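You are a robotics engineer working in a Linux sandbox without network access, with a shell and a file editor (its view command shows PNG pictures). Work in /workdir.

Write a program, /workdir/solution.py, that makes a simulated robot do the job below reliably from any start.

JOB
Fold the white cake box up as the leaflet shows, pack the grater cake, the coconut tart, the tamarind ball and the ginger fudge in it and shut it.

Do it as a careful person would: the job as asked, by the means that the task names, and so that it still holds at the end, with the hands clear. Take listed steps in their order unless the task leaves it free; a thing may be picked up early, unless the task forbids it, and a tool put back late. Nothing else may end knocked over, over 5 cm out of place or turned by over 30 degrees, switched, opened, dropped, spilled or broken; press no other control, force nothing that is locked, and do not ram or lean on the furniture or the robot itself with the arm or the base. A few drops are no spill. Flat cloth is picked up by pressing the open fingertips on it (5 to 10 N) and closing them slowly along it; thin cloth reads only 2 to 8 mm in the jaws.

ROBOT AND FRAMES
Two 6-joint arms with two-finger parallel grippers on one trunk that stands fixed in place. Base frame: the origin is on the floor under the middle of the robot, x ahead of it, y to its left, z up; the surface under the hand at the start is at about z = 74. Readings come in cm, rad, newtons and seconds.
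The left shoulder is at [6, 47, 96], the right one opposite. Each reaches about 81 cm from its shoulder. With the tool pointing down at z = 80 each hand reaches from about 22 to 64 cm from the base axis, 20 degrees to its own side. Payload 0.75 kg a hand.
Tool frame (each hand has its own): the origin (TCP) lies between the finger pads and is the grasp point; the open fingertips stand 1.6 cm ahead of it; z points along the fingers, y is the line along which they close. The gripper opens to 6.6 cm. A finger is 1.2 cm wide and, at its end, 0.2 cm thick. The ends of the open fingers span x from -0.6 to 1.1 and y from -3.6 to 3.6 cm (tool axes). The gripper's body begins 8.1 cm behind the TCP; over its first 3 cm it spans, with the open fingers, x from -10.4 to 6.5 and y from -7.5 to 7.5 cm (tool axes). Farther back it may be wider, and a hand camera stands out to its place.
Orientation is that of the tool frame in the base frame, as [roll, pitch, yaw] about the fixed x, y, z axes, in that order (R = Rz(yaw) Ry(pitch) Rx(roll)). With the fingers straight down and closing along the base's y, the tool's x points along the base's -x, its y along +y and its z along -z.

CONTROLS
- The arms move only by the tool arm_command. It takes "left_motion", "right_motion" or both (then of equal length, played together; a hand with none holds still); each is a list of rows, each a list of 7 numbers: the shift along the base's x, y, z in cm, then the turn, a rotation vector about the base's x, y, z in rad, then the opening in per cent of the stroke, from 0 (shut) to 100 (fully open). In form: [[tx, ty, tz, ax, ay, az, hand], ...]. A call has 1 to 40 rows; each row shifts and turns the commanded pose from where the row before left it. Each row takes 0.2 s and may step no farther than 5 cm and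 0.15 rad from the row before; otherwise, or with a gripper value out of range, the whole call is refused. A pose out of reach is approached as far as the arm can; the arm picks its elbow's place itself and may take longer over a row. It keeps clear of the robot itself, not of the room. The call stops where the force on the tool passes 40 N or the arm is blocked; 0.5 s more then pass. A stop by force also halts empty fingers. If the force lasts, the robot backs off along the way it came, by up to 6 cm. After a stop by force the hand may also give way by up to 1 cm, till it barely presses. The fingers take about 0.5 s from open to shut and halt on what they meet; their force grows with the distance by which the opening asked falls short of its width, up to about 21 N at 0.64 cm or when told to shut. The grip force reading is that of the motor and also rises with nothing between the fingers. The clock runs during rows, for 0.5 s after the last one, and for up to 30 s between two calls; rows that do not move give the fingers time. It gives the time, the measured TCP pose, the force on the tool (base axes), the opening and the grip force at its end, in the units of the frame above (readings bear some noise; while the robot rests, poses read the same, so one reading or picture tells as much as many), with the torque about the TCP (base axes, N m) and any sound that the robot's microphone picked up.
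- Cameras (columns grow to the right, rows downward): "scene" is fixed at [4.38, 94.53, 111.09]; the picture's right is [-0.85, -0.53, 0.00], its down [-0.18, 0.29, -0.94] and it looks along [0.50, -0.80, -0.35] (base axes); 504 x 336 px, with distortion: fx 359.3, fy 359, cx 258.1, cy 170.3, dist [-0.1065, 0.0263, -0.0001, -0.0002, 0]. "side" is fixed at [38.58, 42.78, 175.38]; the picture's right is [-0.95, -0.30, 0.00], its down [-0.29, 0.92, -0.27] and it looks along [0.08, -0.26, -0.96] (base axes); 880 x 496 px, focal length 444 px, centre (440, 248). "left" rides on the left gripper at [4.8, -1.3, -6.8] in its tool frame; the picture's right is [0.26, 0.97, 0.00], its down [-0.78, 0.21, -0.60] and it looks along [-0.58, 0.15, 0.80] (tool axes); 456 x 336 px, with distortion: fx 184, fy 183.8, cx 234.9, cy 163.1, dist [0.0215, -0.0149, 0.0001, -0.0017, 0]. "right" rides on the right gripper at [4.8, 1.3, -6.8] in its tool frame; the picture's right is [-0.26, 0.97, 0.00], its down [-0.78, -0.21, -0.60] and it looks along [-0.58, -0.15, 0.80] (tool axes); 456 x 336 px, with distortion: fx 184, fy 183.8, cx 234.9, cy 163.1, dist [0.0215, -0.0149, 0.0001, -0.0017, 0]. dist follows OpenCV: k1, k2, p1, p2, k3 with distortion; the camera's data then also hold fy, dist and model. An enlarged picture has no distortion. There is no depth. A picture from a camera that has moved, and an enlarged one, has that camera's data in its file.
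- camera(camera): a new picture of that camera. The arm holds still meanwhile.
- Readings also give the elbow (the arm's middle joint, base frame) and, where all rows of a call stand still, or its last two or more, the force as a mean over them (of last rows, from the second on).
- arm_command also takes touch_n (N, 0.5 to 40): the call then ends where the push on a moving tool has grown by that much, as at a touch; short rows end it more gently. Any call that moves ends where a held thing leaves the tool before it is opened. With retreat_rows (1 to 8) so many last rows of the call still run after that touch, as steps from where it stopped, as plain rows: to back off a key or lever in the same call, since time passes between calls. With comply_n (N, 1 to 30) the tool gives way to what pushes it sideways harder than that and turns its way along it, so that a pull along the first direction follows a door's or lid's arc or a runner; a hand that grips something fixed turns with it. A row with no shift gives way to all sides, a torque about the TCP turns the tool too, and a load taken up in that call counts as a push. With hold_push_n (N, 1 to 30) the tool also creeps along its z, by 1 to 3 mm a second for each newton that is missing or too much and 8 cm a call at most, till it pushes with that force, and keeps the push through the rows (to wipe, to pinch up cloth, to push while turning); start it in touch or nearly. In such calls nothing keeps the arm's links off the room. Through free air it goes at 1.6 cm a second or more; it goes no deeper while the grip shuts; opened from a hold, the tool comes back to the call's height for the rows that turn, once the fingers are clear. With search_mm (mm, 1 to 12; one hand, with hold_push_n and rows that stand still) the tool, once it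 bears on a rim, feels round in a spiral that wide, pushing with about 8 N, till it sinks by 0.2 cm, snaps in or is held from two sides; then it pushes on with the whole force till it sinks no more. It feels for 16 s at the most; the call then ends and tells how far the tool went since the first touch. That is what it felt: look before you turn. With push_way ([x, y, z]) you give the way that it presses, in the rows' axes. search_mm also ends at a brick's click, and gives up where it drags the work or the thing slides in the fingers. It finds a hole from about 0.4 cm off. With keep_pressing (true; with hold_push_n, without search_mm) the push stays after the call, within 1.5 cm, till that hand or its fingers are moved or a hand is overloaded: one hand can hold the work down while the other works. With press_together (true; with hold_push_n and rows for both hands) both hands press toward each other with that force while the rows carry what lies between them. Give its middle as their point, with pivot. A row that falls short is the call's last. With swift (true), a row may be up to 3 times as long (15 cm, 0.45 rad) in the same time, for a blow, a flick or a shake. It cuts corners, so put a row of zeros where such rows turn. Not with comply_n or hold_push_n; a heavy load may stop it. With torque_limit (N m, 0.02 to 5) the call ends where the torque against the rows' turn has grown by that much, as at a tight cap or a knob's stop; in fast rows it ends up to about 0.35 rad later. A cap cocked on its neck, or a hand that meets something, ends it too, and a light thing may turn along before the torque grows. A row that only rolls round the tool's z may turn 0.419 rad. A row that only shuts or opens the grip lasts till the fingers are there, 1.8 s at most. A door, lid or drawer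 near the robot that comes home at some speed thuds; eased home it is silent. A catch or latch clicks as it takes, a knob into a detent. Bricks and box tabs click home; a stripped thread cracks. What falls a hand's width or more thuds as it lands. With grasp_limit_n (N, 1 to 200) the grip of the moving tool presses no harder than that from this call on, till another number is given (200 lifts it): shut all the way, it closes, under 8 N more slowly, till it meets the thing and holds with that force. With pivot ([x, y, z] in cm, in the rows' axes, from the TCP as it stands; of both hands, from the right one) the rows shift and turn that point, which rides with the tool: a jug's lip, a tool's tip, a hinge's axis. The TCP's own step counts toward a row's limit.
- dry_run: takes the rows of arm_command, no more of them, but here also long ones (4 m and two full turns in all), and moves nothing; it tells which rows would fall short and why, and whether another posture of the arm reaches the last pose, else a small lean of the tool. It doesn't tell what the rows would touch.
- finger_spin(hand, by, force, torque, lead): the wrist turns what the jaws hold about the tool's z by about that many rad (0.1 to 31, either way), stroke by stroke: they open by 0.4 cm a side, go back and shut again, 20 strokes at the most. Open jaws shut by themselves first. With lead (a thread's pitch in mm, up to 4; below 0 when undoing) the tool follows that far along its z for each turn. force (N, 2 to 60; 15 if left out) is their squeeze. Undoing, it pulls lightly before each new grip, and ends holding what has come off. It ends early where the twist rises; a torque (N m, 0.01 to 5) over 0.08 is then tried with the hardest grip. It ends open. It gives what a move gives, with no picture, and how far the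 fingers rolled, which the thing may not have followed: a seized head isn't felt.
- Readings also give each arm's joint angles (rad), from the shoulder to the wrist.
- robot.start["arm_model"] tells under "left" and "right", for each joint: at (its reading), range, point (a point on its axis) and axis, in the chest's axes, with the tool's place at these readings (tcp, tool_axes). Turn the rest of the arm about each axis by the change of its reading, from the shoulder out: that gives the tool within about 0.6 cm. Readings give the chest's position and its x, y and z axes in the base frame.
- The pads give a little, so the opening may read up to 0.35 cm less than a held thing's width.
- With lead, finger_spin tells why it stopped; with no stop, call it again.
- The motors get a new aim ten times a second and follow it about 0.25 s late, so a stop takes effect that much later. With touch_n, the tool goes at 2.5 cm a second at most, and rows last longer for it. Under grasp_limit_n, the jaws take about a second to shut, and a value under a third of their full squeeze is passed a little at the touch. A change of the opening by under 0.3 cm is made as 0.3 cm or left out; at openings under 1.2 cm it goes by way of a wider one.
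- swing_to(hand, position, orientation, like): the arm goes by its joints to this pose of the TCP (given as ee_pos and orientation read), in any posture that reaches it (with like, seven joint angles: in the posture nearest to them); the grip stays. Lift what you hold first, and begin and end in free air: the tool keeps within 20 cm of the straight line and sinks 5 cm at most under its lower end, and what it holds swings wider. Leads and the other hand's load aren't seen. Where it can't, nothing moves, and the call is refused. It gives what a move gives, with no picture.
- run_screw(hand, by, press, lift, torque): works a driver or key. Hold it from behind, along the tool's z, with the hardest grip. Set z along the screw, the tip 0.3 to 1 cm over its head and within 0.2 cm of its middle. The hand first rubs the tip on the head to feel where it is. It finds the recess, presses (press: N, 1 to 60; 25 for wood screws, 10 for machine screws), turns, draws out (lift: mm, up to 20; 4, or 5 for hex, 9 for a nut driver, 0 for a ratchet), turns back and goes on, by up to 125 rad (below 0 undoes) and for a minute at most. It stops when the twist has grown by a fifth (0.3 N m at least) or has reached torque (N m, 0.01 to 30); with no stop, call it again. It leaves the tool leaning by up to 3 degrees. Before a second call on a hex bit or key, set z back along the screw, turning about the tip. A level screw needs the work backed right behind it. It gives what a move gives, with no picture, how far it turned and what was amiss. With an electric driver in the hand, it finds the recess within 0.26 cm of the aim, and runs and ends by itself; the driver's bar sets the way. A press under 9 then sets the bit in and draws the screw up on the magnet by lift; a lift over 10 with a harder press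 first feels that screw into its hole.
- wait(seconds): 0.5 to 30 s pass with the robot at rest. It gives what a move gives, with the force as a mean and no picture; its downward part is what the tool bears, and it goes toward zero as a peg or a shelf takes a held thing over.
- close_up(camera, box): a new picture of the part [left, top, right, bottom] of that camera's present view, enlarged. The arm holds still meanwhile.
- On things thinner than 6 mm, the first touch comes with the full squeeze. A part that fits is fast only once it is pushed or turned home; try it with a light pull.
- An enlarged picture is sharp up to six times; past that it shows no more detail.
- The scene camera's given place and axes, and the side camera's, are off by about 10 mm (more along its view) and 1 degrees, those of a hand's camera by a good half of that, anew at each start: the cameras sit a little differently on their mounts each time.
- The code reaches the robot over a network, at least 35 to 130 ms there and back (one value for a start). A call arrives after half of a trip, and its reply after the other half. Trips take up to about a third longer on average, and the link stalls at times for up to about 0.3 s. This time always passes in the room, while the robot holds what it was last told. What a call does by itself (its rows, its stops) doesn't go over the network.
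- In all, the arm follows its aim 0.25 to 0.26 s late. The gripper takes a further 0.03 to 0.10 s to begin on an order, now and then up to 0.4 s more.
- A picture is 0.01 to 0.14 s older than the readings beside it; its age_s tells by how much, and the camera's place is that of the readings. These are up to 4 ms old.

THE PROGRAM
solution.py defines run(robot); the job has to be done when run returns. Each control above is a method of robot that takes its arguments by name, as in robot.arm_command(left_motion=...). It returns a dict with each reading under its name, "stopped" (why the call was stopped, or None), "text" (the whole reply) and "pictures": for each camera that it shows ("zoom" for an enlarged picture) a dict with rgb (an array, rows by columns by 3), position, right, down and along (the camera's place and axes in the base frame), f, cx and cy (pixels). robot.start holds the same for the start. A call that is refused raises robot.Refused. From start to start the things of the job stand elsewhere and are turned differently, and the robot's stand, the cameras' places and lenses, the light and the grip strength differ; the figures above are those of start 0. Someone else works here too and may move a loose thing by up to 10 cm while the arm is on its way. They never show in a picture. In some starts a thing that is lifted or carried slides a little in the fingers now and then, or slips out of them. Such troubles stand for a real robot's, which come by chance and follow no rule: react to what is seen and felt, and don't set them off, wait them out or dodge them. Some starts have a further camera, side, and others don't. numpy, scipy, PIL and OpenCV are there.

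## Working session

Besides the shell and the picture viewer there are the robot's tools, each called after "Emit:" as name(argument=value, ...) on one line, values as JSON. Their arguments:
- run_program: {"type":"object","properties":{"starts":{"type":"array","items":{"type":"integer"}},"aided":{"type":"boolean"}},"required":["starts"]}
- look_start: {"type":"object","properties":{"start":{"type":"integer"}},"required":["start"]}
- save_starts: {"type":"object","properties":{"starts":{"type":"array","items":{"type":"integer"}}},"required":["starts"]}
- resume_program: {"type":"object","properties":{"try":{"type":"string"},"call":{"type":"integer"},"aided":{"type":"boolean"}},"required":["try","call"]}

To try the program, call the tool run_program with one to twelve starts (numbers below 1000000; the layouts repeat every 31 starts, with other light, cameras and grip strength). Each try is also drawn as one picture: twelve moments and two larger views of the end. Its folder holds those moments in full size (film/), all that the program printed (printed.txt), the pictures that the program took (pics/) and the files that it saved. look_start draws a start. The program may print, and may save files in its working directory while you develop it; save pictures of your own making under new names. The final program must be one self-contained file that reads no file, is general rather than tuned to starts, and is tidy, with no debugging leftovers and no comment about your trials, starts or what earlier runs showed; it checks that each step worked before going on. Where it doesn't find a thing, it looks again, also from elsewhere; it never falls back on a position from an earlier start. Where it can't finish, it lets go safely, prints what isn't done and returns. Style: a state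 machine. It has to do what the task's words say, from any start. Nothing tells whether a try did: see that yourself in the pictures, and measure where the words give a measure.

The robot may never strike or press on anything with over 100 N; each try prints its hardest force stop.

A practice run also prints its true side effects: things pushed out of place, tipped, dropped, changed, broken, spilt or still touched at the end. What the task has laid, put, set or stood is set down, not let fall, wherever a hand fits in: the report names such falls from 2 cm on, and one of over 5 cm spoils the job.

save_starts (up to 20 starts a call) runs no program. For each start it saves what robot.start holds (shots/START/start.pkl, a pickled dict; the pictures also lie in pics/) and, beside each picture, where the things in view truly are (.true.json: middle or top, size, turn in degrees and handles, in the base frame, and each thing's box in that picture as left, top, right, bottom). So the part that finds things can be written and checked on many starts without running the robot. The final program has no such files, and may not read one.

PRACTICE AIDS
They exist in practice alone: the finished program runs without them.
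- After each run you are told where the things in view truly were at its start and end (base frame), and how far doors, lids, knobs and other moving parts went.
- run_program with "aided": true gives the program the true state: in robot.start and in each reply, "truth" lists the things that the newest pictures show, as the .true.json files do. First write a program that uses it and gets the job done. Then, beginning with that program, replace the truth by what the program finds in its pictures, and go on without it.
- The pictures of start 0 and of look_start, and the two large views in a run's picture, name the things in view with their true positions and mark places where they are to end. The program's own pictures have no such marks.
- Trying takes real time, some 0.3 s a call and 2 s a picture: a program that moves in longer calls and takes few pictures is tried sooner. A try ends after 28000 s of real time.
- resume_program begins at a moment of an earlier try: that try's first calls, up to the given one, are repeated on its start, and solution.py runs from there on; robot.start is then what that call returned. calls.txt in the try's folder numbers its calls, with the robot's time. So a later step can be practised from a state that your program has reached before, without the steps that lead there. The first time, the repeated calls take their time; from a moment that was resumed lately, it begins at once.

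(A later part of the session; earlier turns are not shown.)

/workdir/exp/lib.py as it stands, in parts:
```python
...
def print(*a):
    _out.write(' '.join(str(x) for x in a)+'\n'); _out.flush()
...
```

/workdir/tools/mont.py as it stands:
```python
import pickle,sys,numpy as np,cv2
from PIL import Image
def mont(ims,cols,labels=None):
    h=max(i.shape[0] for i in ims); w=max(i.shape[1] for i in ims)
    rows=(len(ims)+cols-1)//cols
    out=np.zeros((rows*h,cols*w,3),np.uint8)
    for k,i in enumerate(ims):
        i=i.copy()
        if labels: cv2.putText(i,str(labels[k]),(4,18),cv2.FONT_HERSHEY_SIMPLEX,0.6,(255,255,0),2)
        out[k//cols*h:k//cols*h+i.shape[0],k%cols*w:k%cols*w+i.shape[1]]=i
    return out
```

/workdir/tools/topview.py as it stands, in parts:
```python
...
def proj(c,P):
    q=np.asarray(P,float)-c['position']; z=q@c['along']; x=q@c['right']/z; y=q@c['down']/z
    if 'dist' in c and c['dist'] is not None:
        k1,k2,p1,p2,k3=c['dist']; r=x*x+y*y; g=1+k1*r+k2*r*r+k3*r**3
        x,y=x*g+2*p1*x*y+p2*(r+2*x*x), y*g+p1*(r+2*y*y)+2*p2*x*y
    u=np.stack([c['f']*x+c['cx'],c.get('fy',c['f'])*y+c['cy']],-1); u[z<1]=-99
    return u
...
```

View /workdir/view/a.png

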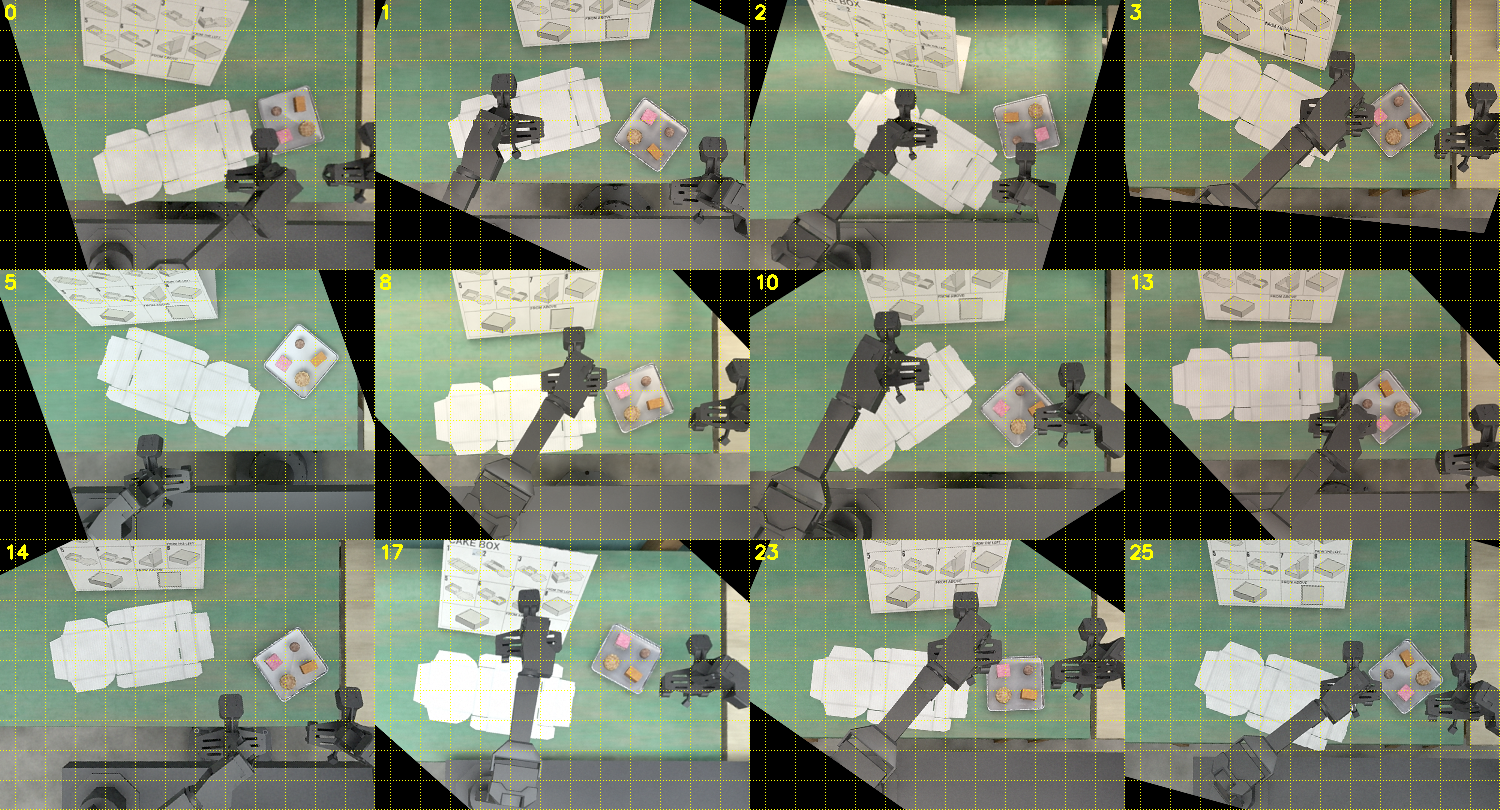

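```bash
cd /workdir; cat > tools/edges.py <<'E'
import sys; sys.path.insert(0,'/workdir/tools')
from topview import *
from mont import mont
ims=[]
for i in range(31):
    s=pickle.load(open(f'/workdir/shots/{i}/start.pkl','rb'))
    out=[]
    for cam in('side','scene','left','right'):
        c=s['pictures'][cam]
        X,Y=np.meshgrid(np.arange(5,45,.25),np.arange(-35,80,1.),indexing='ij')
        u=proj(c,np.stack([X,Y,0*X+74],-1)).astype('f4')
        im=cv2.remap(c['rgb'],u[...,0],u[...,1],cv2.INTER_LINEAR).astype(float)+1
        g=(im[...,1]/im[...,0]>1.2)&(im[...,1]>25)&(im[...,1]>im[...,2])
        cnt=g.sum(1); k=np.argmax(cnt>=6)
        out.append((cam,5+k*.25 if cnt.max()>=6 else None,np.round(c['position'][0])))
    print(i,out)
E
python3 tools/edges.py | sed 's/np.float64//g'
```

```text
0 [('side', (22.75), (39.0)), ('scene', (21.5), (4.0)), ('left', (23.75), (28.0)), ('right', (5.0), (29.0))]
1 [('side', (29.0), (34.0)), ('scene', (25.25), (-8.0)), ('left', (6.75), (37.0)), ('right', (23.0), (23.0))]
2 [('side', (17.25), (30.0)), ('scene', (17.25), (20.0)), ('left', (12.0), (37.0)), ('right', (20.0), (24.0))]
3 [('side', (27.25), (14.0)), ('scene', (28.5), (19.0)), ('left', (5.0), (33.0)), ('right', (5.0), (29.0))]
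4 [('side', (27.5), (39.0)), ('scene', (24.75), (0.0)), ('left', (9.75), (35.0)), ('right', (13.5), (23.0))]
5 [('side', (16.25), (60.0)), ('scene', (28.75), (24.0)), ('left', (20.0), (26.0)), ('right', None, (31.0))]
6 [('side', (27.75), (16.0)), ('scene', (27.25), (3.0)), ('left', (6.25), (33.0)), ('right', (9.5), (34.0))]
7 [('side', (34.25), (44.0)), ('scene', (31.5), (2.0)), ('left', (26.25), (32.0)), ('right', (5.25), (30.0))]
8 [('side', (28.5), (23.0)), ('scene', (26.0), (-3.0)), ('left', (13.5), (38.0)), ('right', (5.0), (29.0))]
9 [('side', (26.25), (2.0)), ('scene', (26.0), (29.0)), ('left', (7.0), (34.0)), ('right', (5.0), (31.0))]
10 [('side', (22.75), (22.0)), ('scene', (23.75), (27.0)), ('left', (9.25), (38.0)), ('right', (5.0), (29.0))]
11 [('side', (28.0), (28.0)), ('scene', (26.0), (51.0)), ('left', (15.5), (38.0)), ('right', (23.25), (24.0))]
12 [('side', (29.0), (16.0)), ('scene', (24.75), (-16.0)), ('left', (8.25), (33.0)), ('right', (27.5), (23.0))]
13 [('side', (27.5), (29.0)), ('scene', (34.5), (-17.0)), ('left', (5.5), (31.0)), ('right', (25.5), (24.0))]
14 [('side', (27.75), (52.0)), ('scene', (27.0), (-4.0)), ('left', (16.75), (28.0)), ('right', (5.0), (29.0))]
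15 [('side', (30.25), (58.0)), ('scene', (28.0), (12.0)), ('left', (5.5), (28.0)), ('right', None, (29.0))]
16 [('side', (29.0), (1.0)), ('scene', (28.5), (26.0)), ('left', (11.0), (39.0)), ('right', (5.25), (30.0))]
17 [('side', (16.25), (6.0)), ('scene', (16.5), (-5.0)), ('left', (5.0), (37.0)), ('right', (5.25), (31.0))]
18 [('side', (32.25), (60.0)), ('scene', (25.25), (-5.0)), ('left', (5.25), (36.0)), ('right', (30.5), (24.0))]
19 [('side', (28.25), (17.0)), ('scene', (29.0), (20.0)), ('left', (10.25), (35.0)), ('right', (29.5), (29.0))]
20 [('side', (20.75), (21.0)), ('scene', (25.5), (-10.0)), ('left', (6.25), (32.0)), ('right', (11.0), (36.0))]
21 [('side', (27.75), (64.0)), ('scene', (27.25), (-10.0)), ('left', (11.0), (38.0)), ('right', (10.0), (24.0))]
22 [('side', (33.5), (22.0)), ('scene', (30.0), (23.0)), ('left', (6.5), (31.0)), ('right', None, (29.0))]
23 [('side', (23.75), (12.0)), ('scene', (16.0), (25.0)), ('left', (5.5), (31.0)), ('right', (5.25), (30.0))]
24 [('side', (17.75), (33.0)), ('scene', (17.5), (-1.0)), ('left', (9.0), (38.0)), ('right', (5.0), (30.0))]
25 [('side', (21.75), (8.0)), ('scene', (21.5), (18.0)), ('left', (5.0), (27.0)), ('right', (23.25), (23.0))]
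26 [('side', (18.75), (11.0)), ('scene', (20.5), (12.0)), ('left', (5.0), (28.0)), ('right', (5.0), (29.0))]
27 [('side', (27.25), (39.0)), ('scene', (27.25), (17.0)), ('left', (5.5), (37.0)), ('right', None, (33.0))]
28 [('side', (29.75), (64.0)), ('scene', (27.0), (15.0)), ('left', (5.5), (33.0)), ('right', (5.25), (30.0))]
29 [('side', (28.25), (23.0)), ('scene', (26.5), (-5.0)), ('left', (8.0), (36.0)), ('right', (14.5), (24.0))]
30 [('side', (18.75), (13.0)), ('scene', (18.5), (9.0)), ('left', (5.0), (35.0)), ('right', (5.0), (30.0))]
```

```bash
cd /workdir; ls exp; for r in 008 009 010 011 012 013 014 015; do echo "== $r"; sed -n '/^def run/,$p' runs/${r}_start0/solution.py | cut -c1-210 | head -32; tail -14 runs/${r}_start0/out.txt 2>/dev/null| cut -c1-220; done | head -330
```

```text
arm.py
e1.py
e10.py
e11.py
e12.py
e13.py
e2.py
e3.py
e4.py
e5.py
e6.py
e7.py
e8.py
e9.py
kin.py
lib.py
== 008
def run(robot):
    b=Bot(robot); o,B=b.box(); yaw=b.T['box']['yaw']
    W=lambda x,y,z:o+B@[x,y,z]
    def pose(x,z,tilt,w,y=0):
        # inner finger tip at box (x,y,z); tool y along box +X ; tilt>0: top leans toward +X
        R=B@Ry(tilt)@Rz(-90)@DOWN
        return (W(x,y,z)-R@[0,w/2,1.6],R,w/6.6*100)
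    def rep():
        p,R=b.pose('left'); w=b.r['left_width']; o2,B2=b.box()
        print('   in',B.T@(p+R@[0,w/2,1.6]-o),'out',B.T@(p+R@[0,-w/2,1.6]-o),'tq',b.r['left_wrist_torque'])
    def look():
        b.zoom('scene',W(-11,0,1),3); a=b.angles(); print('   ',a,b.T['box']['centre'],b.T['box']['yaw'],b.T['box']['tilt'])
    b.go(left=[pose(-7.5,12,-4,6.6)],step=3)
    b.go(left=[pose(-7.5,1.5,-4,6.6)]); rep()
    b.go(left=[pose(-7.5,-0.9,-4,6.6)],step=.5); rep(); look()
    b.go(left=[pose(-7.5,-0.9,-4,5.1)+(5,)]); rep(); look()
    b.go(left=[pose(-7.5,-0.9,-4,4.6)+(5,)]); rep(); look()
    for t,w in((-2,4.6),(0,4.6),(2,4.6),(5,4.6),(15,4.6),(30,4.6),(45,4.6)):
        b.go(left=[pose(-7.5,-0.9,t,w)+(3,)],step=.5,rstep=.05); rep(); look()
    b.go(left=[pose(-7.5,-0.9,45,6.6)+(5,)]); rep(); look()
    b.save()
== 009
def run(robot):
    b=Bot(robot); o,B=b.box(); yaw=b.T['box']['yaw']
    W=lambda x,y,z:o+B@[x,y,z]
    def pose(x,z,tilt,w,y=0,g=None):
        R=B@Ry(tilt)@Rz(-90)@DOWN
        return (W(x,y,z)-R@[0,w/2,1.6],R,w/6.6*100 if g is None else g)
    def rep():
        p,R=b.pose('left'); w=b.r['left_width']; o2,B2=b.box()
        print('   in',B.T@(p+R@[0,w/2,1.6]-o),'out',B.T@(p+R@[0,-w/2,1.6]-o),'tq',b.r['left_wrist_torque'],b.angles())
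    def look():
        b.zoom('scene',W(-11,0,1),4); a=b.angles(); print('   ',a,b.T['box']['centre'],b.T['box']['yaw'],b.T['box']['tilt'])
    for t0,F in((-6,5),(-8,4),(-6,8)):
        b.go(left=[pose(-7.4,12,t0,6.2)],step=3,grasp_limit_n=F); look(); o,B=b.box()
        b.go(left=[pose(-7.4,1.5,t0,6.2)]); rep()
        b.go(left=[pose(-7.4,-0.7,t0,6.2)],step=.5); rep(); look()
        b.go(left=[pose(-7.4,-0.7,t0,5.9,g=0)+(1,)]); rep()
        for t in (-4,-2,0,2,5,10,20,30):
            b.go(left=[pose(-7.4,-0.7,t,5.6,g=0)+(3,)],step=.5,rstep=.05); rep()
            if t in(0,5,30): look()
            if b.r['left_width']<3: break
        b.go(left=[pose(-7.4,-0.7,t,6.2)+(1,)]); rep(); look()
        if b.angles(): break
        b.go(left=[pose(-7.4,3,t,6.2)+(1,)])
    b.save()
== 010
def run(robot):
    b=Bot(robot); o,B=b.box(); yaw=b.T['box']['yaw']
    W=lambda x,y,z:o+B@[x,y,z]
    def pose(x,z,tilt,w,y=0,g=None):
        R=B@Ry(tilt)@Rz(-90)@DOWN
        return (W(x,y,z)-R@[0,w/2,1.6],R,w/6.6*100 if g is None else g)
    def rep():
        p,R=b.pose('left'); w=b.r['left_width']; o2,B2=b.box()
        print('   in',B2.T@(p+R@[0,w/2,1.6]-o2),'out',B2.T@(p+R@[0,-w/2,1.6]-o2),'tq',b.r['left_wrist_torque'],b.angles())
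    def look():
        b.zoom('scene',W(-11,0,1),4); a=b.angles(); print('   ',a,b.T['box']['centre'],b.T['box']['yaw'],b.T['box']['tilt'])
    for t0,F in((-6,8),(-6,12),(-6,5)):
        b.go(left=[pose(-6.9,6,t0,6.6)],step=3,grasp_limit_n=F); look(); o,B=b.box()
        b.go(left=[pose(-6.9,1.5,t0,6.6)]); rep()
        b.go(left=[pose(-6.9,-0.7,t0,6.6)],step=.5); rep()
        b.go(left=[pose(-6.9,-0.7,t0,6.2,g=0)+(1,),pose(-6.9,-0.7,-4,6.0,g=0)+(3,)]); rep(); look()
        for t in (10,20,30,45):
            b.go(left=[pose(-6.9,-0.7,t,5.8,g=0)+(1,)],step=1,rstep=.13); rep()
            if b.r['left_width']<3: break
            look()
        b.go(left=[pose(-6.9,-0.7,t,6.6)+(1,)]); rep(); look()
        if b.angles(): break
        b.go(left=[pose(-6.9,3,t,6.6)+(1,)])
    b.save()
== 011
def run(robot):
    b=Bot(robot); o,B=b.box(); yaw=b.T['box']['yaw']
    W=lambda x,y,z:o+B@[x,y,z]
    # right hand holds the base
    RR=tool(62,35,180); atr=lambda x,y,z:W(x,y,z)-RR@[0,0,1.6]
    RR=tool(62,35,0)
    R=tool(yaw-90,58,90); tip=np.array([0,3.4,1.6]); 
    if (R@tip)[2]>(R@(tip*[1,-1,1]))[2]: tip=tip*[1,-1,1]
    at=lambda x,y,z:W(x,y,z)-R@tip
    b.go(left=[(at(0,36,15),R,100)],step=3)
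    b.go(left=[(at(0,35,2),R,100)],right=[(atr(0,-3,10),RR,100),(atr(0,-3,2),RR,100)])
    b.go(right=[(atr(0,-3,-1.0),RR,100)],step=.5)
    def rep():
        o2,B2=b.box();print('   ',B2.T@(b.pose('left')[0]+b.pose('left')[1]@tip-o2),b.angles(),b.T['box']['centre'])
    b.go(left=[(at(0,35,-1.1),R,100)],step=.5); rep()
    for y in (34,33.5,33,32.5,32,31.5):
        b.go(left=[(at(0,y,-1.1),R,100)],step=.25); rep()
    b.zoom('side',W(0,15,2),25); rep()
    for z in (-0.5,0,0.5,1,1.5,2.5):
        b.go(left=[(at(0,y,z),R,100)],step=.25); rep()
    b.zoom('side',W(0,15,2),25); rep(); b.snap('scene'); b.snap('left')
    b.save()
== 012
def run(robot):
    b=Bot(robot); o,B=b.box(); yaw=b.T['box']['yaw']
    W=lambda x,y,z:o+B@[x,y,z]
    # right hand holds the base
    RR=tool(62,55,90); tr=np.array([0,3.4,1.6])
    if (RR@tr)[2]>(RR@(tr*[1,-1,1]))[2]: tr=tr*[1,-1,1]
    atr=lambda x,y,z:W(x,y,z)-RR@tr
    R=tool(yaw-90,58,90); tip=np.array([0,3.4,1.6]); 
    if (R@tip)[2]>(R@(tip*[1,-1,1]))[2]: tip=tip*[1,-1,1]
    at=lambda x,y,z:W(x,y,z)-R@tip
    b.go(left=[(at(0,36,15),R,100)],step=3)
    b.go(left=[(at(0,35,2),R,100)],right=[(atr(0,-4,14),RR,100),(atr(0,-4,2),RR,100)])
    b.go(right=[(atr(0,-4,-2.5),RR,100)],step=.5)
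    def rep():
        o2,B2=b.box();print('   ',B2.T@(b.pose('left')[0]+b.pose('left')[1]@tip-o2),b.angles(),b.T['box']['centre'])
    b.go(left=[(at(0,35,-1.1),R,100)],step=.5); rep()
    for y in (34,33.5,33,32.5,32,31.5):
        b.go(left=[(at(0,y,-1.1),R,100)],step=.25); rep()
    b.zoom('side',W(0,15,2),25); rep()
    for z in (-0.5,0,0.5,1,1.5,2.5):
        b.go(left=[(at(0,y,z),R,100)],step=.25); rep()
    b.zoom('side',W(0,15,2),25); rep(); b.snap('scene'); b.snap('left')
    b.save()
== 013
def run(robot):
    b=Bot(robot); o,B=b.box(); yaw=b.T['box']['yaw']
    W=lambda x,y,z:o+B@[x,y,z]
    def pose(x,z,tilt,w,y=0,g=None):
        R=B@Ry(tilt)@Rz(-90)@DOWN
        return (W(x,y,z)-R@[0,w/2,1.6],R,w/6.6*100 if g is None else g)
    def rep(t=''):
        p,R=b.pose('left'); w=b.r['left_width']; o2,B2=b.box()
        print(b.n,t,'w',w,b.r['left_grasp_force'],'in',B2.T@(p+R@[0,w/2,1.6]-o2),'out',B2.T@(p+R@[0,-w/2,1.6]-o2),'F',B.T@b.r['left_ft_force'],'tq %.2f'%(B.T@b.r['left_wrist_torque'])[1],b.T['left side']['now']
    def look():
        b.zoom('scene',W(-11,0,1),3.3)
    for t0,F,z in((-5,8,-1.0),(-5,14,-1.3),(-5,4,-0.8)):
        b.go(left=[pose(-6.8,6,t0,6.6)],step=3,grasp_limit_n=F); look(); o,B=b.box()
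        b.go(left=[pose(-6.8,1.5,t0,6.6)]); rep()
        b.go(left=[pose(-6.8,z,t0,6.6)],step=.5); rep()
        b.go(left=[pose(-6.8,z,t0,6.3,g=0)+(1,)]); rep()
        for t in range(-4,40,1):
            b.go(left=[pose(-6.8,z,t,6.1,g=0)+(1,)],step=1,rstep=.13); rep(t)
            if b.r['left_width']<4.5: break
            if t%4==0: look()
        b.go(left=[pose(-6.8,z,t,6.6)+(1,)]); rep(); look()
        if b.T['left side']['now']>3: break
        b.go(left=[pose(-6.8,3,t,6.6)+(1,)])
    b.save()
39 5 w 6.32 11.8 in [-6.65  0.11  0.3 ] out [-12.95   0.05   0.88] F [-7.88 14.95 23.  ] tq -1.04 12.4
40 6 w 6.32 11.7 in [-6.65  0.15  0.29] out [-12.93   0.08   0.99] F [-8.3  15.69 23.9 ] tq -1.05 13.7
41 7 w 3.43 1.0 in [-6.75  0.29  0.27] out [-10.15   0.28   0.7 ] F [ 0.93  7.95 16.6 ] tq -0.26 0.1
42  left t 33.8 p [31.49 16.29 76.34] err [ 0.09 -0.39  1.65] rerr [-1.36  0.76  0.79] F [-0.7, 0.0, 1.1] w 5.75 0.0 stopped in row 1 (left hand): the force on the tool passed its limit at 40 N (the readings are from aft
42  w 5.75 0.0 in [-6.77  0.29  0.35] out [-12.47   0.23   1.16] F [-0.67  0.19  1.1 ] tq 0.14 0.5
47  w 6.56 0.1 in [-6.38 -0.06  2.01] out [-12.91  -0.01   1.4 ] F [ 0.48 -0.14  4.4 ] tq 0.13 0.5
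48  w 6.6 0.9 in [-6.32 -0.07  0.87] out [-12.89   0.01   0.23] F [-3.05  9.3  29.9 ] tq 1.15 -0.2
49  w 5.75 2.4 in [-7.15 -0.21  0.8 ] out [-12.87  -0.13   0.24] F [-7.86  9.22 27.  ] tq 0.85 -0.2
50 -4 w 5.41 2.2 in [-7.46 -0.15  0.67] out [-12.85  -0.06   0.23] F [-10.57  16.45  26.1 ] tq 0.69 -0.2
52 -3 w 5.03 3.1 in [-7.81 -0.14  0.54] out [-12.83  -0.07   0.23] F [-10.01  13.69  22.7 ] tq 0.53 -0.2
53 -2 w 5.0 2.4 in [-7.84 -0.13  0.46] out [-12.83  -0.05   0.23] F [-9.96 12.43 21.  ] tq 0.48 -0.2
54 -1 w 4.62 2.0 in [-7.81 -0.07  0.35] out [-12.43  -0.04   0.21] F [-7.52 12.25 18.4 ] tq -0.13 -0.0
55 0 w 3.26 1.7 in [-7.88 -0.04  0.33] out [-11.14  -0.01   0.27] F [-0.96  6.83 15.7 ] tq -0.17 0.1
56  w 6.46 0.1 in [-7.83 -0.13  0.37] out [-14.29  -0.07   0.31] F [-4.1   2.74 18.9 ] tq -0.54 0.2
== 014
def run(robot):
    b=Bot(robot); o,B=b.box()
    W=lambda x,y,z:o+B@[x,y,z]
    def rep(t=''):
        p,R=b.pose('left'); o2,B2=b.box()
        print(b.n,t,'t',b.r['time_s'],'w',b.r['left_width'],b.r['left_grasp_force'],'p',p,'F',b.r['left_ft_force'],b.r['left_wrist_torque'],b.T['box']['centre'],b.T['box']['yaw'],b.T['box']['tilt'],b.angles())
    b.go(left=[(W(0,5,12),B@DOWN,100),(W(0,5,3.5),None)],step=3)
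    b.go(left=[(W(0,5,0.7),None)],step=.5); rep()
    b.go(left=[((33,29,74.7),DOWN)],step=.7,rstep=.04); rep()
    b.go(left=[((33,29,90),DOWN)]); b.snap('side'); rep(); o,B=b.box()
    def hp(th,r,off=0,g=None,dz=0):
        d=Ry(th)@[-1,0,0]; n=Ry(th)@[0,0,1.]
        R=B@np.array([np.cross(n,-d),n,-d]).T
        if (R[:,0]@B[:,1])<0: R=R@np.diag([-1,-1,1])
        return (W(*(np.array([-8.15,0,.15+dz])+r*d+off*n)),R,g)
    _,R,_=hp(35,0)
    lo=np.array([0,1.65,1.6]); lo=lo if (R@lo)[2]<(R@(lo*[1,-1,1]))[2] else lo*[1,-1,1]
    at=lambda x,z:(W(x,0,z)-R@lo,R,50)
    b.go(left=[at(-14,10)]); b.go(left=[at(-14,-1.5)]); rep()
    b.go(left=[at(-11.3,-1.5)],step=.5); rep(); b.snap('scene')
    b.go(left=[at(-11.3,2)],step=.5); rep()
    b.go(left=[at(-10,2)],step=.5); rep(); b.snap('scene')
    th=35
    for goal in (35,60,90,110,130):
        b.go(left=[hp(th,3.6,g=0)+(4,)]); rep('pinched')
        b.go(left=[hp(t,3.6,dz=-.3) for t in np.linspace(th,goal,8)]); rep(goal); b.zoom('scene',W(-8,0,2),10)
        b.go(left=[hp(goal,3.6,g=100)+(3,)]); rep('open')
        b.go(left=[hp(goal,9,g=100)]); b.zoom('side',W(0,0,2),20); rep('away')
        robot.wait(seconds=10); b.zoom('side',W(0,0,2),20); rep('later'); o,B=b.box()
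        th=max(35,b.T['left side']['now'])
        b.go(left=[hp(th,9,g=100),hp(th,3.6,g=100)]); rep('back')
    b.save()
35 later t 63.6 w 6.6 0.1 p [26.96 22.59 92.45] F [-1.2, 0.6, -6.7] [-0.24, -0.18, 0.03] [35.3, 23.7, 74.2] 10.0 0 {}
36 back t 77.1 w 6.6 0.0 p [24.25 21.68 87.03] F [-1.7, -3.0, 3.4] [0.15, -0.16, 0.23] [35.3, 23.7, 74.2] 10.0 0 {}
37 pinched t 78.7 w 0.0 16.3 p [24.32 21.74 86.96] F [-0.9, -1.2, 3.8] [0.12, -0.2, 0.12] [35.3, 23.7, 74.2] 10.0 0 {}
38 110 t 82.2 w 0.0 16.0 p [28.14 22.84 87.6 ] F [-8.1, 5.9, -1.2] [-0.08, -0.28, 0.05] [35.3, 23.7, 74.2] 10.0 0 {}
40 open t 83.5 w 6.6 0.0 p [28.21 22.77 87.78] F [-6.6, 4.2, -1.7] [-0.17, -0.31, 0.1] [35.3, 23.7, 74.2] 10.0 0 {}
42 away t 84.6 w 6.6 0.0 p [29.89 23.03 91.85] F [-1.2, -0.1, -7.1] [-0.21, -0.16, 0.07] [35.3, 23.7, 74.2] 10.0 0 {}
43 later t 84.6 w 6.6 0.0 p [29.89 23.03 91.85] F [-1.2, -0.1, -7.1] [-0.21, -0.16, 0.07] [35.3, 23.7, 74.2] 10.0 0 {}
44 back t 98.7 w 6.6 0.1 p [24.1  21.76 87.01] F [-0.8, -3.1, 3.4] [0.15, -0.16, 0.22] [35.3, 23.7, 74.2] 10.0 0 {}
45 pinched t 100.3 w 0.0 16.4 p [24.27 21.83 86.9 ] F [-1.7, -1.6, 3.3] [0.13, -0.21, 0.13] [35.3, 23.7, 74.2] 10.0 0 {}
46 130 t 103.8 w 0.0 16.6 p [29.12 22.99 86.98] F [-9.1, 4.4, 0.4] [0.04, -0.31, 0.06] [35.3, 23.7, 74.2] 10.0 0 {}
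48 open t 105.0 w 6.6 0.1 p [29.17 22.99 87.19] F [-9.5, 4.8, -1.2] [-0.1, -0.3, 0.12] [35.3, 23.7, 74.2] 10.0 0 {}
50 away t 106.2 w 6.6 0.1 p [32.52 23.39 91.3 ] F [-10.3, 5.3, -0.2] [-0.13, -0.22, 0.12] [35.3, 23.7, 74.2] 10.0 0 {}
51 later t 106.2 w 6.6 0.1 p [32.52 23.39 91.3 ] F [-10.3, 5.3, -0.2] [-0.13, -0.22, 0.12] [35.3, 23.7, 74.2] 10.0 0 {}
52 back t 120.9 w 6.6 0.1 p [24.06 21.85 87.08] F [-1.5, -3.4, 4.8] [0.17, -0.17, 0.22] [35.3, 23.7, 74.2] 10.0 0 {}
== 015
def run(robot):
    b=Bot(robot); o,B=b.box()
    W=lambda x,y,z:o+B@[x,y,z]
    for tilt in (55,35,0):
      for y in (15,30,45):
        R=Ry(-tilt)@Rz(90)@DOWN
        r=b.dry('left',[((50,y,90),R),((50,y,75),R)]+[((x,y,75),R) for x in range(48,18,-2)])
        print(tilt,y,r['text'][:200].replace('\n','|'))
    def pose(d,c,s,z,tilt,w,g=None):
        A=B@Rz(d); R=A@Ry(tilt)@Rz(-90)@DOWN
        return (o+A@[c,s,z]-R@[0,w/2,1.6],R,w/6.6*100 if g is None else g)
    def rep(t,part):
        p,R=b.pose('left'); w=b.r['left_width']; o2,B2=b.box()
        print(b.n,t,'w',w,b.r['left_grasp_force'],'in',B2.T@(p+R@[0,w/2,1.6]-o2),'out',B2.T@(p+R@[0,-w/2,1.6]-o2),'F',B.T@b.r['left_ft_force'],b.T[part]['now'])
    def look(): b.zoom('side',W(0,3,1),20)
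    for d,c,s,F,z,part,hold in((0,-7.2,0,200,-1.0,'left side',0),(0,-7.2,0,12,-1,'left side',3),(-90,-7.7,-10,12,-1,'left back ear',0)):
        t0=-5
        b.go(left=[pose(d,c,s,6,t0,6.6)],step=3,grasp_limit_n=F); look(); o,B=b.box()
        b.go(left=[pose(d,c,s,1.5,t0,6.6)])
        b.go(left=[pose(d,c,s,z,t0,6.6)],step=.5); rep('',part)
        w=6.2 if d else 5.85
        b.go(left=[pose(d,c,s,z,t0,w,g=0)+(1,)]); rep('',part)
        for t in range(-3,60,3):
            b.go(left=[pose(d,c,s,z,t,w,g=0)+(2,)],step=1,rstep=.13); look(); rep(t,part)
            if b.r['left_width']<4.5: break
            if hold and t>=hold:
                for k in range(3): robot.wait(seconds=8); look(); rep('wait',part)
                break
        b.go(left=[pose(d,c,s,3,t,w,g=0)+(1,)]); b.go(left=[pose(d,c,s,5,t,6.6)+(1,)]);look(); rep('end',part)
    b.save()
17 -3 w 4.86 10.3 in [-8.25 -0.01  0.34] out [-13.1    0.08   0.03] F [-8.05 12.08 25.5 ] 0.9
19 0 w 4.76 11.3 in [-8.32 -0.1   0.32] out [-13.08  -0.04   0.24] F [-9.09 14.8  20.5 ] 3.2
21 3 w 4.73 11.5 in [-8.41 -0.03  0.27] out [-13.14   0.02   0.45] F [-7.07 13.32 17.9 ] 6.5
22 wait w 4.73 11.5 in [-8.47  0.09  0.27] out [-13.2    0.15   0.45] F [-7.07 13.32 17.9 ] 6.5
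23 wait w 4.73 11.5 in [-8.47  0.24  0.27] out [-13.19   0.38   0.45] F [-7.07 13.32 17.9 ] 6.5
24 wait w 4.73 11.5 in [-8.56  0.28  0.27] out [-13.28   0.41   0.45] F [-7.07 13.32 17.9 ] 6.5
27 end w 6.6 0.2 in [-7.97  0.8   4.07] out [-14.56   1.     4.44] F [ 2.59 -4.88 -5.2 ] 0.3
31  left t 54.1 p [30.23 26.92 75.92] err [ 0.27 -0.15  1.61] rerr [-0.95  1.34  1.1 ] F [0.3, 0.0, 7.5] w 6.6 0.4 stopped in row 5 (left hand): the force on the tool passed its limit at 43 N (the readings are from after
31  w 6.6 0.4 in [-9.78  7.45  0.64] out [-9.92 14.02  0.02] F [ 0.28 -0.11  7.5 ] 1.2
32  left t 55.2 p [30.4  26.75 75.9 ] err [ 0.37 -0.14  1.58] rerr [-1.03 -0.11  0.41] F [-1.6, 1.3, 3.6] w 5.78 0.1 stopped in row 1 (left hand): the force on the tool passed its limit at 54 N (the readings are from aft
32  w 5.78 0.1 in [-9.99  7.96  0.61] out [-10.04  13.71   0.01] F [-1.   1.8  3.6] 0.5
33  left t 56.4 p [30.39 26.97 75.75] err [0.34 0.13 1.31] rerr [-1.01 -0.73  1.09] F [-0.1, -1.0, 3.4] w 4.42 0.0 stopped in row 2 (left hand): the force on the tool passed its limit at 41 N (the readings are from after
34 -3 w 4.42 0.0 in [-9.92  9.36  0.32] out [-9.93 13.77 -0.01] F [-0.47 -0.89  3.4 ] -0.0
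37 end w 6.6 0.0 in [-10.57   9.08   4.26] out [-10.48  15.68   4.02] F [-0.66  2.1  -6.7 ] 0.0
```

```bash
cd /workdir; tail -42 runs/012_start0/printed.txt | grep -v '^$' | cut -c1-200; for r in 016 017 019 020 021 022; do echo "== $r";  tail -12 runs/${r}_start0/out.txt 2>/dev/null| cut -c1-200; done; sed -n '/^def run/,$p' runs/021_start0/solution.py | cut -c1-210;  sed -n '/^def run/,$p' runs/022_start0/solution.py | cut -c1-210
```

```text
1  left t 3.4 p [30.32 53.29 93.45] err [-0.28 -0.51  0.72] rerr [-0.71 -0.1   0.68] F [-4.5, -7.0, 0.0] w 6.6 0.1 
2  left t 9.8 p [30.68 52.61 80.46] err [-0.22 -0.24  0.73] rerr [-0.91 -0.04  0.8 ] F [-1.5, -0.5, 4.1] w 6.6 0.0 
2  right t 9.8 p [42.13 16.16 79.43] err [-0.34 -0.38 -0.27] rerr [-1.83  1.86  0.8 ] F [-8.8, -11.8, 5.5] w 6.6 0.0 
3  right t 12.2 p [42.76 17.06 78.58] err [0.29 0.52 3.38] rerr [1.19 0.09 0.61] F [-9.3, -12.4, 20.0] w 6.39 0.0 
4  left t 14.1 p [30.53 52.47 77.6 ] err [-0.37 -0.38  0.97] rerr [-1.25  0.09  0.63] F [-4.9, -4.0, 6.2] w 6.6 0.0 
    [-1.46 33.92 -0.14] {} [41.7, 20.8, 74.1]
5  left t 15.5 p [31.23 52.48 77.52] err [0.04 0.59 0.89] rerr [-0.85 -0.58  1.88] F [1.0, 15.3, 7.4] w 6.46 0.0 
    [-0.74 33.74 -0.22] {} [41.7, 20.8, 74.1]
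6  left t 16.5 p [31.46 52.25 77.5 ] err [0.12 0.84 0.87] rerr [-0.62 -0.74  2.17] F [0.6, 18.4, 8.6] w 6.46 0.0 
    [-0.71 33.71 -0.24] {} [41.9, 20.6, 74.1]
7  left t 17.6 p [31.67 51.93 77.53] err [0.19 1.   0.9 ] rerr [-0.45 -0.87  2.4 ] F [-0.2, 19.9, 7.5] w 6.49 0.1 
    [-0.3  33.77 -0.21] {} [42.3, 20.3, 74.1]
8  left t 18.8 p [31.77 51.52 77.54] err [0.14 1.07 0.91] rerr [-0.27 -1.06  2.51] F [-0.6, 21.4, 8.9] w 6.49 0.0 
    [ 0.08 33.74 -0.2 ] {} [42.6, 20.0, 74.1]
9  left t 19.7 p [32.02 51.12 77.55] err [0.25 1.14 0.92] rerr [-0.13 -1.13  2.51] F [-1.1, 22.3, 8.6] w 6.49 0.2 
    [ 0.04 33.76 -0.18] {} [42.9, 19.6, 74.1]
10  left t 20.7 p [32.18 50.63 77.56] err [0.26 1.13 0.93] rerr [-0.18 -1.15  2.62] F [-2.0, 22.4, 9.9] w 6.53 0.0 
    [-0.03 33.68 -0.17] {'left side': 0.5} [43.1, 19.2, 74.1]
    [-0.03 33.68 -0.17] {'left side': 0.5} [43.1, 19.2, 74.1]
12  left t 21.9 p [31.95 50.41 77.62] err [0.03 0.91 0.39] rerr [-0.08 -0.75  2.11] F [0.0, 20.2, -5.6] w 6.6 0.1 
    [ 0.19 33.69 -0.11] {'left side': 0.5} [43.2, 19.1, 74.1]
13  left t 22.9 p [31.85 50.35 77.88] err [-0.07  0.85  0.15] rerr [ 0.16 -0.37  2.  ] F [1.2, 17.4, -8.1] w 6.6 0.1 
    [ 0.06 33.69  0.15] {'lid flap': 2.6, 'left side': 0.5} [43.2, 19.1, 74.1]
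14  left t 23.9 p [31.83 50.31 78.32] err [-0.09  0.81  0.09] rerr [ 0.18 -0.24  1.88] F [0.6, 17.3, -9.5] w 6.6 0.1 
    [ 0.02 33.67  0.59] {'lid flap': 3.2, 'left side': 0.5, 'lid': 1.1} [43.2, 19.1, 74.1]
15  left t 24.8 p [31.86 50.31 78.82] err [-0.06  0.81  0.09] rerr [ 0.18 -0.24  1.88] F [0.8, 16.2, -7.5] w 6.6 0.2 
    [ 0.05 33.66  1.09] {'lid flap': 4.3, 'left side': 0.5, 'lid': 2.4} [43.2, 19.1, 74.1]
16  left t 25.8 p [31.88 50.28 79.3 ] err [-0.04  0.78  0.07] rerr [ 0.04 -0.17  1.88] F [-1.2, 17.1, -7.7] w 6.6 0.1 
    [ 0.05 33.61  1.57] {'lid flap': 5.5, 'left side': 0.5, 'lid': 3.6} [43.2, 19.1, 74.1]
17  left t 27.1 p [31.88 50.16 80.39] err [-0.04  0.66  0.16] rerr [ 0.02 -0.3   1.83] F [1.6, 15.6, -6.9] w 6.6 0.1 
    [ 0.01 33.5   2.66] {'lid flap': 5.7, 'left side': 0.5, 'lid': 6.3} [43.2, 19.1, 74.1]
    [ 0.01 33.5   2.66] {'lid flap': 5.7, 'left side': 0.5, 'lid': 6.3} [43.2, 19.1, 74.1]
== 016
30 shut w 2.24 7.3 in [10.31 11.43  0.15] out [10.35 13.66 -0.02] F [-4.97  5.09  7.8 ] 0.0
32 0 w 1.6 6.9 in [10.24 12.24  0.22] out [10.27 13.84  0.22] F [-8.03  8.29  8.3 ] -0.0
36 end w 6.56 0.0 in [10.06  9.78  4.74] out [10.52 16.33  4.8 ] F [ 8.78 -6.95 -5.5 ] 0.0
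37 later w 6.56 0.0 in [10.06  9.78  4.74] out [10.52 16.33  4.8 ] F [ 8.78 -6.95 -5.5 ] 0.0
43 over w 6.56 0.1 in [-9.93 -7.99  1.06] out [-10.26 -14.53   0.61] F [ 2.8 -7.5  0.4] 0.0
50 pressed w 6.36 0.0 in [-9.77 -8.34  0.41] out [ -9.98 -14.68  -0.04] F [-4.35 13.24 14.3 ] -0.0
51 shut w 5.51 5.5 in [-9.8  -9.13  0.27] out [ -9.99 -14.62  -0.04] F [-1.49  4.21 11.9 ] 0.0
53 0 w 5.51 5.2 in [-9.81 -9.11  0.26] out [-10.   -14.62   0.26] F [ 1.33 -8.54 14.9 ] 3.2
55 4 w 4.86 1.8 in [-10.09  -8.84   0.25] out [-10.33 -13.68   0.6 ] F [ 0.04 -2.69 13.1 ] 0.1
57 8 w 3.4 1.9 in [-10.1   -9.07   0.23] out [-10.25 -12.43   0.73] F [ 1.56 -5.42 14.9 ] 0.0
61 end w 6.6 0.0 in [-10.01  -9.03   3.36] out [-10.05 -15.6    4.02] F [-0.58  2.68 -5.1 ] 0.0
62 later w 6.6 0.0 in [-10.01  -9.03   3.36] out [-10.05 -15.6    4.02] F [-0.58  2.68 -5.1 ] 0.0
== 017
15 90 90 left hand would fall short: row 1, 2, 3, 4, 5, 6, 7, 8, 9, 10, 11, 12, 13, 14, 15, 16, 17 (row 1: joint 6 at its end (1 is at the shoulder); short by 5.8 cm and
15 90 -90 left hand would fall short: row 11, 12, 13, 14, 15, 16, 17 (row 11: the arm would meet the robot's body; short by 0.4 cm and 0.0 rad; no clear posture reaches t
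15 105 90 left hand would fall short: row 1, 2, 9, 10, 11, 12, 13, 14, 15, 16, 17 (row 1: joint 5 at its end (1 is at the shoulder); short by 3.8 cm and 0.838 rad; no cle
15 105 -90 left hand would fall short: row 1, 2, 14, 15, 16, 17 (row 1: joint 5 at its end (1 is at the shoulder); short by 0.9 cm and 0.07 rad; no clear posture reaches t
15 120 90 left hand would fall short: row 1, 2, 3, 4, 13, 14, 15, 16, 17 (row 1: joint 5 at its end (1 is at the shoulder); short by 3.2 cm and 0.646 rad; no clear postur
15 120 -90 left hand would fall short: row 1, 2, 3, 16, 17 (row 1: joint 5 at its end (1 is at the shoulder); short by 1.7 cm and 0.14 rad; no clear posture reaches the la
30 90 90 left hand would fall short: row 1, 2, 3, 4, 5, 6, 7, 8, 9, 10, 11, 12, 13, 14, 15, 16, 17 (row 1: joint 6 at its end (1 is at the shoulder); short by 11.2 cm an
30 90 -90 left hand would fall short: row 11, 12, 13, 14, 15, 16, 17 (row 11: the arm would meet the robot's body; short by 0.4 cm and 0.0 rad; no clear posture reaches t
30 105 90 left hand would fall short: row 9, 10, 11, 12, 13, 14, 15, 16, 17 (row 9: the arm would meet the robot's body; short by 0.4 cm and 0.0 rad; no clear posture rea
30 105 -90 left hand would fall short: row 14, 15, 16, 17 (row 14: the arm would meet the robot's body; short by 1.3 cm and 0.0 rad; no clear posture reaches the last pose
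30 120 90 left hand would fall short: row 13, 14, 15, 16, 17 (row 13: the arm would meet the robot's body; short by 1.2 cm and 0.0 rad; no clear posture reaches the last 
30 120 -90 left hand would fall short: row 16, 17 (row 16: the arm would meet the robot's body; short by 0.9 cm and 0.0 rad; no clear posture reaches the last pose from he
== 019
15 open t 171.9 w 6.56 p [-11.12  -9.13   4.24] F [-8.6, 3.1, 1.6] [44.1, 53.7, 74.2] 18.0 0 63.2
17 free t 173.1 w 6.56 p [-10.96  -9.85   3.36] F [-7.7, 4.4, 3.3] [44.1, 53.7, 74.2] 18.0 0 63.2
20 125 t 178.1 w 0.2 p [-12.27  -6.56   3.3 ] F [4.1, 0.1, 2.6] [44.7, 55.8, 74.6] 23.0 2 123.1
23 open t 181.3 w 6.6 p [-11.33  -8.97   4.31] F [-8.6, 2.8, 1.6] [44.0, 56.7, 74.2] 27.0 0 67.1
25 free t 182.5 w 6.6 p [-10.91  -9.55   3.51] F [-9.5, 3.1, 2.9] [44.0, 56.7, 74.2] 27.0 0 67.1
28 140 t 187.9 w 0.2 p [-12.11  -5.97   2.37] F [-4.8, -3.7, 4.6] [43.5, 58.8, 74.3] 32.0 1 139.1
31 open t 191.7 w 6.6 p [-11.03  -9.03   4.21] F [-9.3, 1.7, 2.0] [42.3, 59.5, 74.2] 36.0 0 73.9
33 free t 192.7 w 6.6 p [-10.93  -9.04   3.7 ] F [-9.7, 1.9, 1.9] [42.3, 59.5, 74.2] 36.0 0 73.9
36 140 t 198.1 w 0.2 p [-12.14  -5.71   2.4 ] F [-4.3, -3.5, 4.9] [41.4, 61.5, 74.2] 42.0 0 139.4
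37 held t 198.1 w 0.2 p [-12.36  -5.65   2.4 ] F [-4.3, -3.5, 4.9] [41.6, 61.6, 74.2] 42.0 0 139.8
40 open t 232.6 w 6.6 p [-10.88  -8.95   4.22] F [-9.7, 1.5, 2.0] [40.3, 62.0, 74.2] 46.0 0 83.4
42 free t 233.4 w 6.6 p [-10.86  -8.53   3.47] F [7.1, -0.5, -1.3] [40.3, 62.0, 74.2] 46.0 0 83.4
== 020
3 ear t 126.8 w 0.2 p [-10.9  -8.7   4.8] F [7.4, -2.6, -1.1] [45.3, 50.2, 74.2] 3.0 0 {'Lfront ear': 89}
5 carried t 129.4 w 0.2 p [-10.9  -8.6   5.4] F [-5.7, 7.2, 2.9] [42.2, 33.8, 74.5] 4.0 2 {'Lfront ear': 88}
7 0 t 130.7 w 0.2 p [-10.1  -8.5   5.3] F [-7.8, 4.5, 2.8] [42.5, 33.4, 74.3] 4.0 1 {'Lfront ear': 90, 'Lside': 9}
9 1 t 131.9 w 0.2 p [-9.7 -8.3  5.5] F [-10.6, 5.3, 1.8] [43.0, 33.2, 74.4] 4.0 2 {'Lfront ear': 91, 'Lside': 12}
11 2 t 133.2 w 0.2 p [-9.5 -8.1  5.5] F [-10.1, 5.1, 1.9] [43.8, 33.1, 74.5] 4.0 2 {'Lfront ear': 91, 'Lside': 12}
13 3 t 134.4 w 0.2 p [-9.5 -8.   5.5] F [-12.0, 5.7, 2.2] [44.8, 33.0, 74.6] 4.0 3 {'Lfront ear': 92, 'Lside': 12}
15 4 t 135.6 w 0.2 p [-9.5 -7.9  5.1] F [-13.8, 6.4, 4.7] [45.6, 32.9, 74.5] 4.0 2 {'Lfront ear': 92, 'Lside': 12}
== 021
right_elbow: [23.21, -24.89, 108.19]
right hand out of reach, approached as far as the arm can: row 1 (row 1: joint 6 at its end (1 is at the shoulder); short by 0.2 cm and 0.0 rad)
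right joints allow a turn about the tool's z of: [0.0, -6.109]
chest position: [-0.02, -0.03, 95.98]
chest axes: [[1.0, 0.0, 0.0004], [0.0, 1.0, 0.0002], [-0.0004, -0.0002, 1.0]]
47 right hand out of reach, approached as far as the arm can: row 1 (row 1: joint 6 at its end (1 is at the shoulder); short by 0.2 cm and 0.0 rad)
48 [ -1.25 -22.77   8.62] t 44.4 w 3.3 p [ -2.  -22.3  10.8] F [3.0, 2.7, 2.8] [34.7, 28.6, 74.1] 10.0 0 {}
49 right hand out of reach, approached as far as the arm can: row 1 (row 1: joint 6 at its end (1 is at the shoulder); short by 0.2 cm and 0.0 rad)
50 [ -1.35 -22.67   8.59] t 45.2 w 3.3 p [ -2.1 -22.2  10.7] F [-0.5, -0.1, 2.8] [34.7, 28.6, 74.1] 10.0 0 {}
52 right hand out of reach, approached as far as the arm can: row 1 (row 1: joint 6 at its end (1 is at the shoulder); short by 0.2 cm and 0.0 rad)
53 [ -1.36 -22.67   8.56] t 46.1 w 3.3 p [ -2.1 -22.2  10.7] F [-0.8, 0.4, 3.0] [34.7, 28.6, 74.1] 10.0 0 {}
55 off t 47.8 w 3.3 p [ -2.5 -27.   10.6] F [11.7, 13.6, -2.6] [34.7, 28.6, 74.1] 10.0 0 {}
== 022
[  0.47 -18.63   0.19] [-12.98 -15.92   9.2 ]
[  0.52 -18.29   0.2 ] [-15.3  -18.42   9.7 ]
[  0.75 -18.13   0.24] [-18.48 -24.83  13.2 ]
35 edge t 33.4 w 3.4 p [  0.7 -17.7   2.5] F [-13.4, -27.9, 13.2] [34.4, 28.8, 74.1] 11.0 0 {}
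38 [  0.95 -18.02   0.29] t 34.9 w 3.5 p [  0.8 -17.6   2.5] F [-13.9, -30.6, 8.6] [34.5, 28.9, 74.1] 11.0 0 {}
39  right t 36.7 p [38.89 12.14 77.4 ] err [ 1.19 -0.41 -0.44] rerr [-1.37  0.03 -1.66] F [4.5, 7.4, -0.1] w 3.57 0.0 stopped in row 4 (right hand): the force on the tool passed its limit at 40 N (the
40 [  1.11 -17.78   1.15] t 36.7 w 3.57 p [  0.7 -17.4   3.4] F [4.5, 7.4, -0.1] [34.6, 29.0, 74.1] 12.0 0 {}
41 right hand out of reach, approached as far as the arm can: row 2 (row 2: joint 2 at its end (1 is at the shoulder); short by 0.1 cm and 0.0 rad)
42 [  1.15 -17.23   3.11] t 37.7 w 3.26 p [  1.1 -16.8   5.4] F [-10.8, -14.0, 6.2] [34.6, 29.0, 74.1] 12.0 0 {}
44 right hand out of reach, approached as far as the arm can: row 1 (row 1: joint 2 at its end (1 is at the shoulder); short by 0.1 cm and 0.0 rad)
45 [  1.01 -17.12   2.97] t 38.6 w 3.26 p [  1.  -16.7   5.2] F [-11.9, -17.3, 4.3] [34.6, 29.0, 74.1] 12.0 0 {}
47 off t 40.3 w 3.26 p [  0.3 -21.8   4. ] F [12.7, 16.0, -5.5] [34.6, 29.0, 74.1] 12.0 0 {}
def run(robot):
    e=Ex(robot,'right'); b=e.b; h='right'; W=e.W
    e.drag(0,-16,[-9,9]); yaw=b.T['box']['yaw']
    b.go(left=[(W(0,-1,8),e.B@Rz(-90)@DOWN,100)]); b.go(left=[(W(0,-1,2),None)])
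    r=b.go(left=[(None,None,None,5)],hold_push_n=20,keep_pressing=True); print(r['text'][-500:]); e.rep('hold',h='left')
    R=tool(yaw+90,30,90); lo=np.array([0,1.65,1.6])*[1,-np.sign(R[2,1]),1]
    b.go(right=[(W(0,-21,10)-R@lo,R,50)],step=3); b.goto(h,W(0,-20.5,1)-R@lo,R); b.press(h,9); e.rep('down')
    tip=lambda:e.B.T@(b.pose(h)[0]+b.pose(h)[1]@lo-e.o)
    for k in range(6):
        b.shift(h,e.B@[0,.5,0]); print(tip(),e.B.T@b.r['right_ft_force'])
        if (e.B.T@b.r['right_ft_force'])[1]<-22: break
    e.rep('edge',12)
    for k in range(14):
        t=tip(); u=unit(np.array([0,-8.65,.15])-t*[0,1,1]); n=np.array([0,-u[2],u[1]])
        r=b.shift(h,e.B@n*1.0,n=4,hold_push_n=10,push_way=[float(x) for x in e.B@u]); e.rep(tip(),12 if k%3==2 else None)
        if k==0: print(r['text'][-500:])
        if k>2 and b.T['front wall']['now']<3: break
    b.shift(h,e.B@[0,-5,2],n=5); e.rep('off',12)
    b.save()
def run(robot):
    e=Ex(robot,'right'); b=e.b; h='right'; W=e.W
    e.drag(0,-16,[-9,9]); yaw=b.T['box']['yaw']
    b.go(left=[(W(0,-1,8),e.B@Rz(-90)@DOWN,100)]); b.go(left=[(W(0,-1,2),None)])
    r=b.go(left=[(None,None,None,5)],hold_push_n=20,keep_pressing=True); e.rep('hold',h='left')
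    R=tool(yaw+90,35,-90); lo=np.array([0,1.65,1.6])*[1,-np.sign(R[2,1]),1]
    b.go(right=[(W(0,-21,10)-R@lo,R,50)],step=3); b.goto(h,W(0,-20.5,1)-R@lo,R); b.press(h,9); e.rep('down')
    tip=lambda:e.B.T@(b.pose(h)[0]+b.pose(h)[1]@lo-e.o)
    for k in range(6):
        b.shift(h,e.B@[0,.5,0]); print(tip(),e.B.T@b.r['right_ft_force'])
        if (e.B.T@b.r['right_ft_force'])[1]<-22: break
    e.rep('edge',12)
    for k in range(14):
        t=tip(); u=unit(np.array([0,-8.65,.15])-t*[0,1,1]); n=np.array([0,-u[2],u[1]])
        r=b.shift(h,e.B@n*1.0,n=4,hold_push_n=10,push_way=[float(x) for x in e.B@u]); e.rep(tip(),12 if k%3==2 else None)

        if k>2 and b.T['front wall']['now']<3: break
    b.shift(h,e.B@[0,-5,2],n=5); e.rep('off',12)
    b.save()
```

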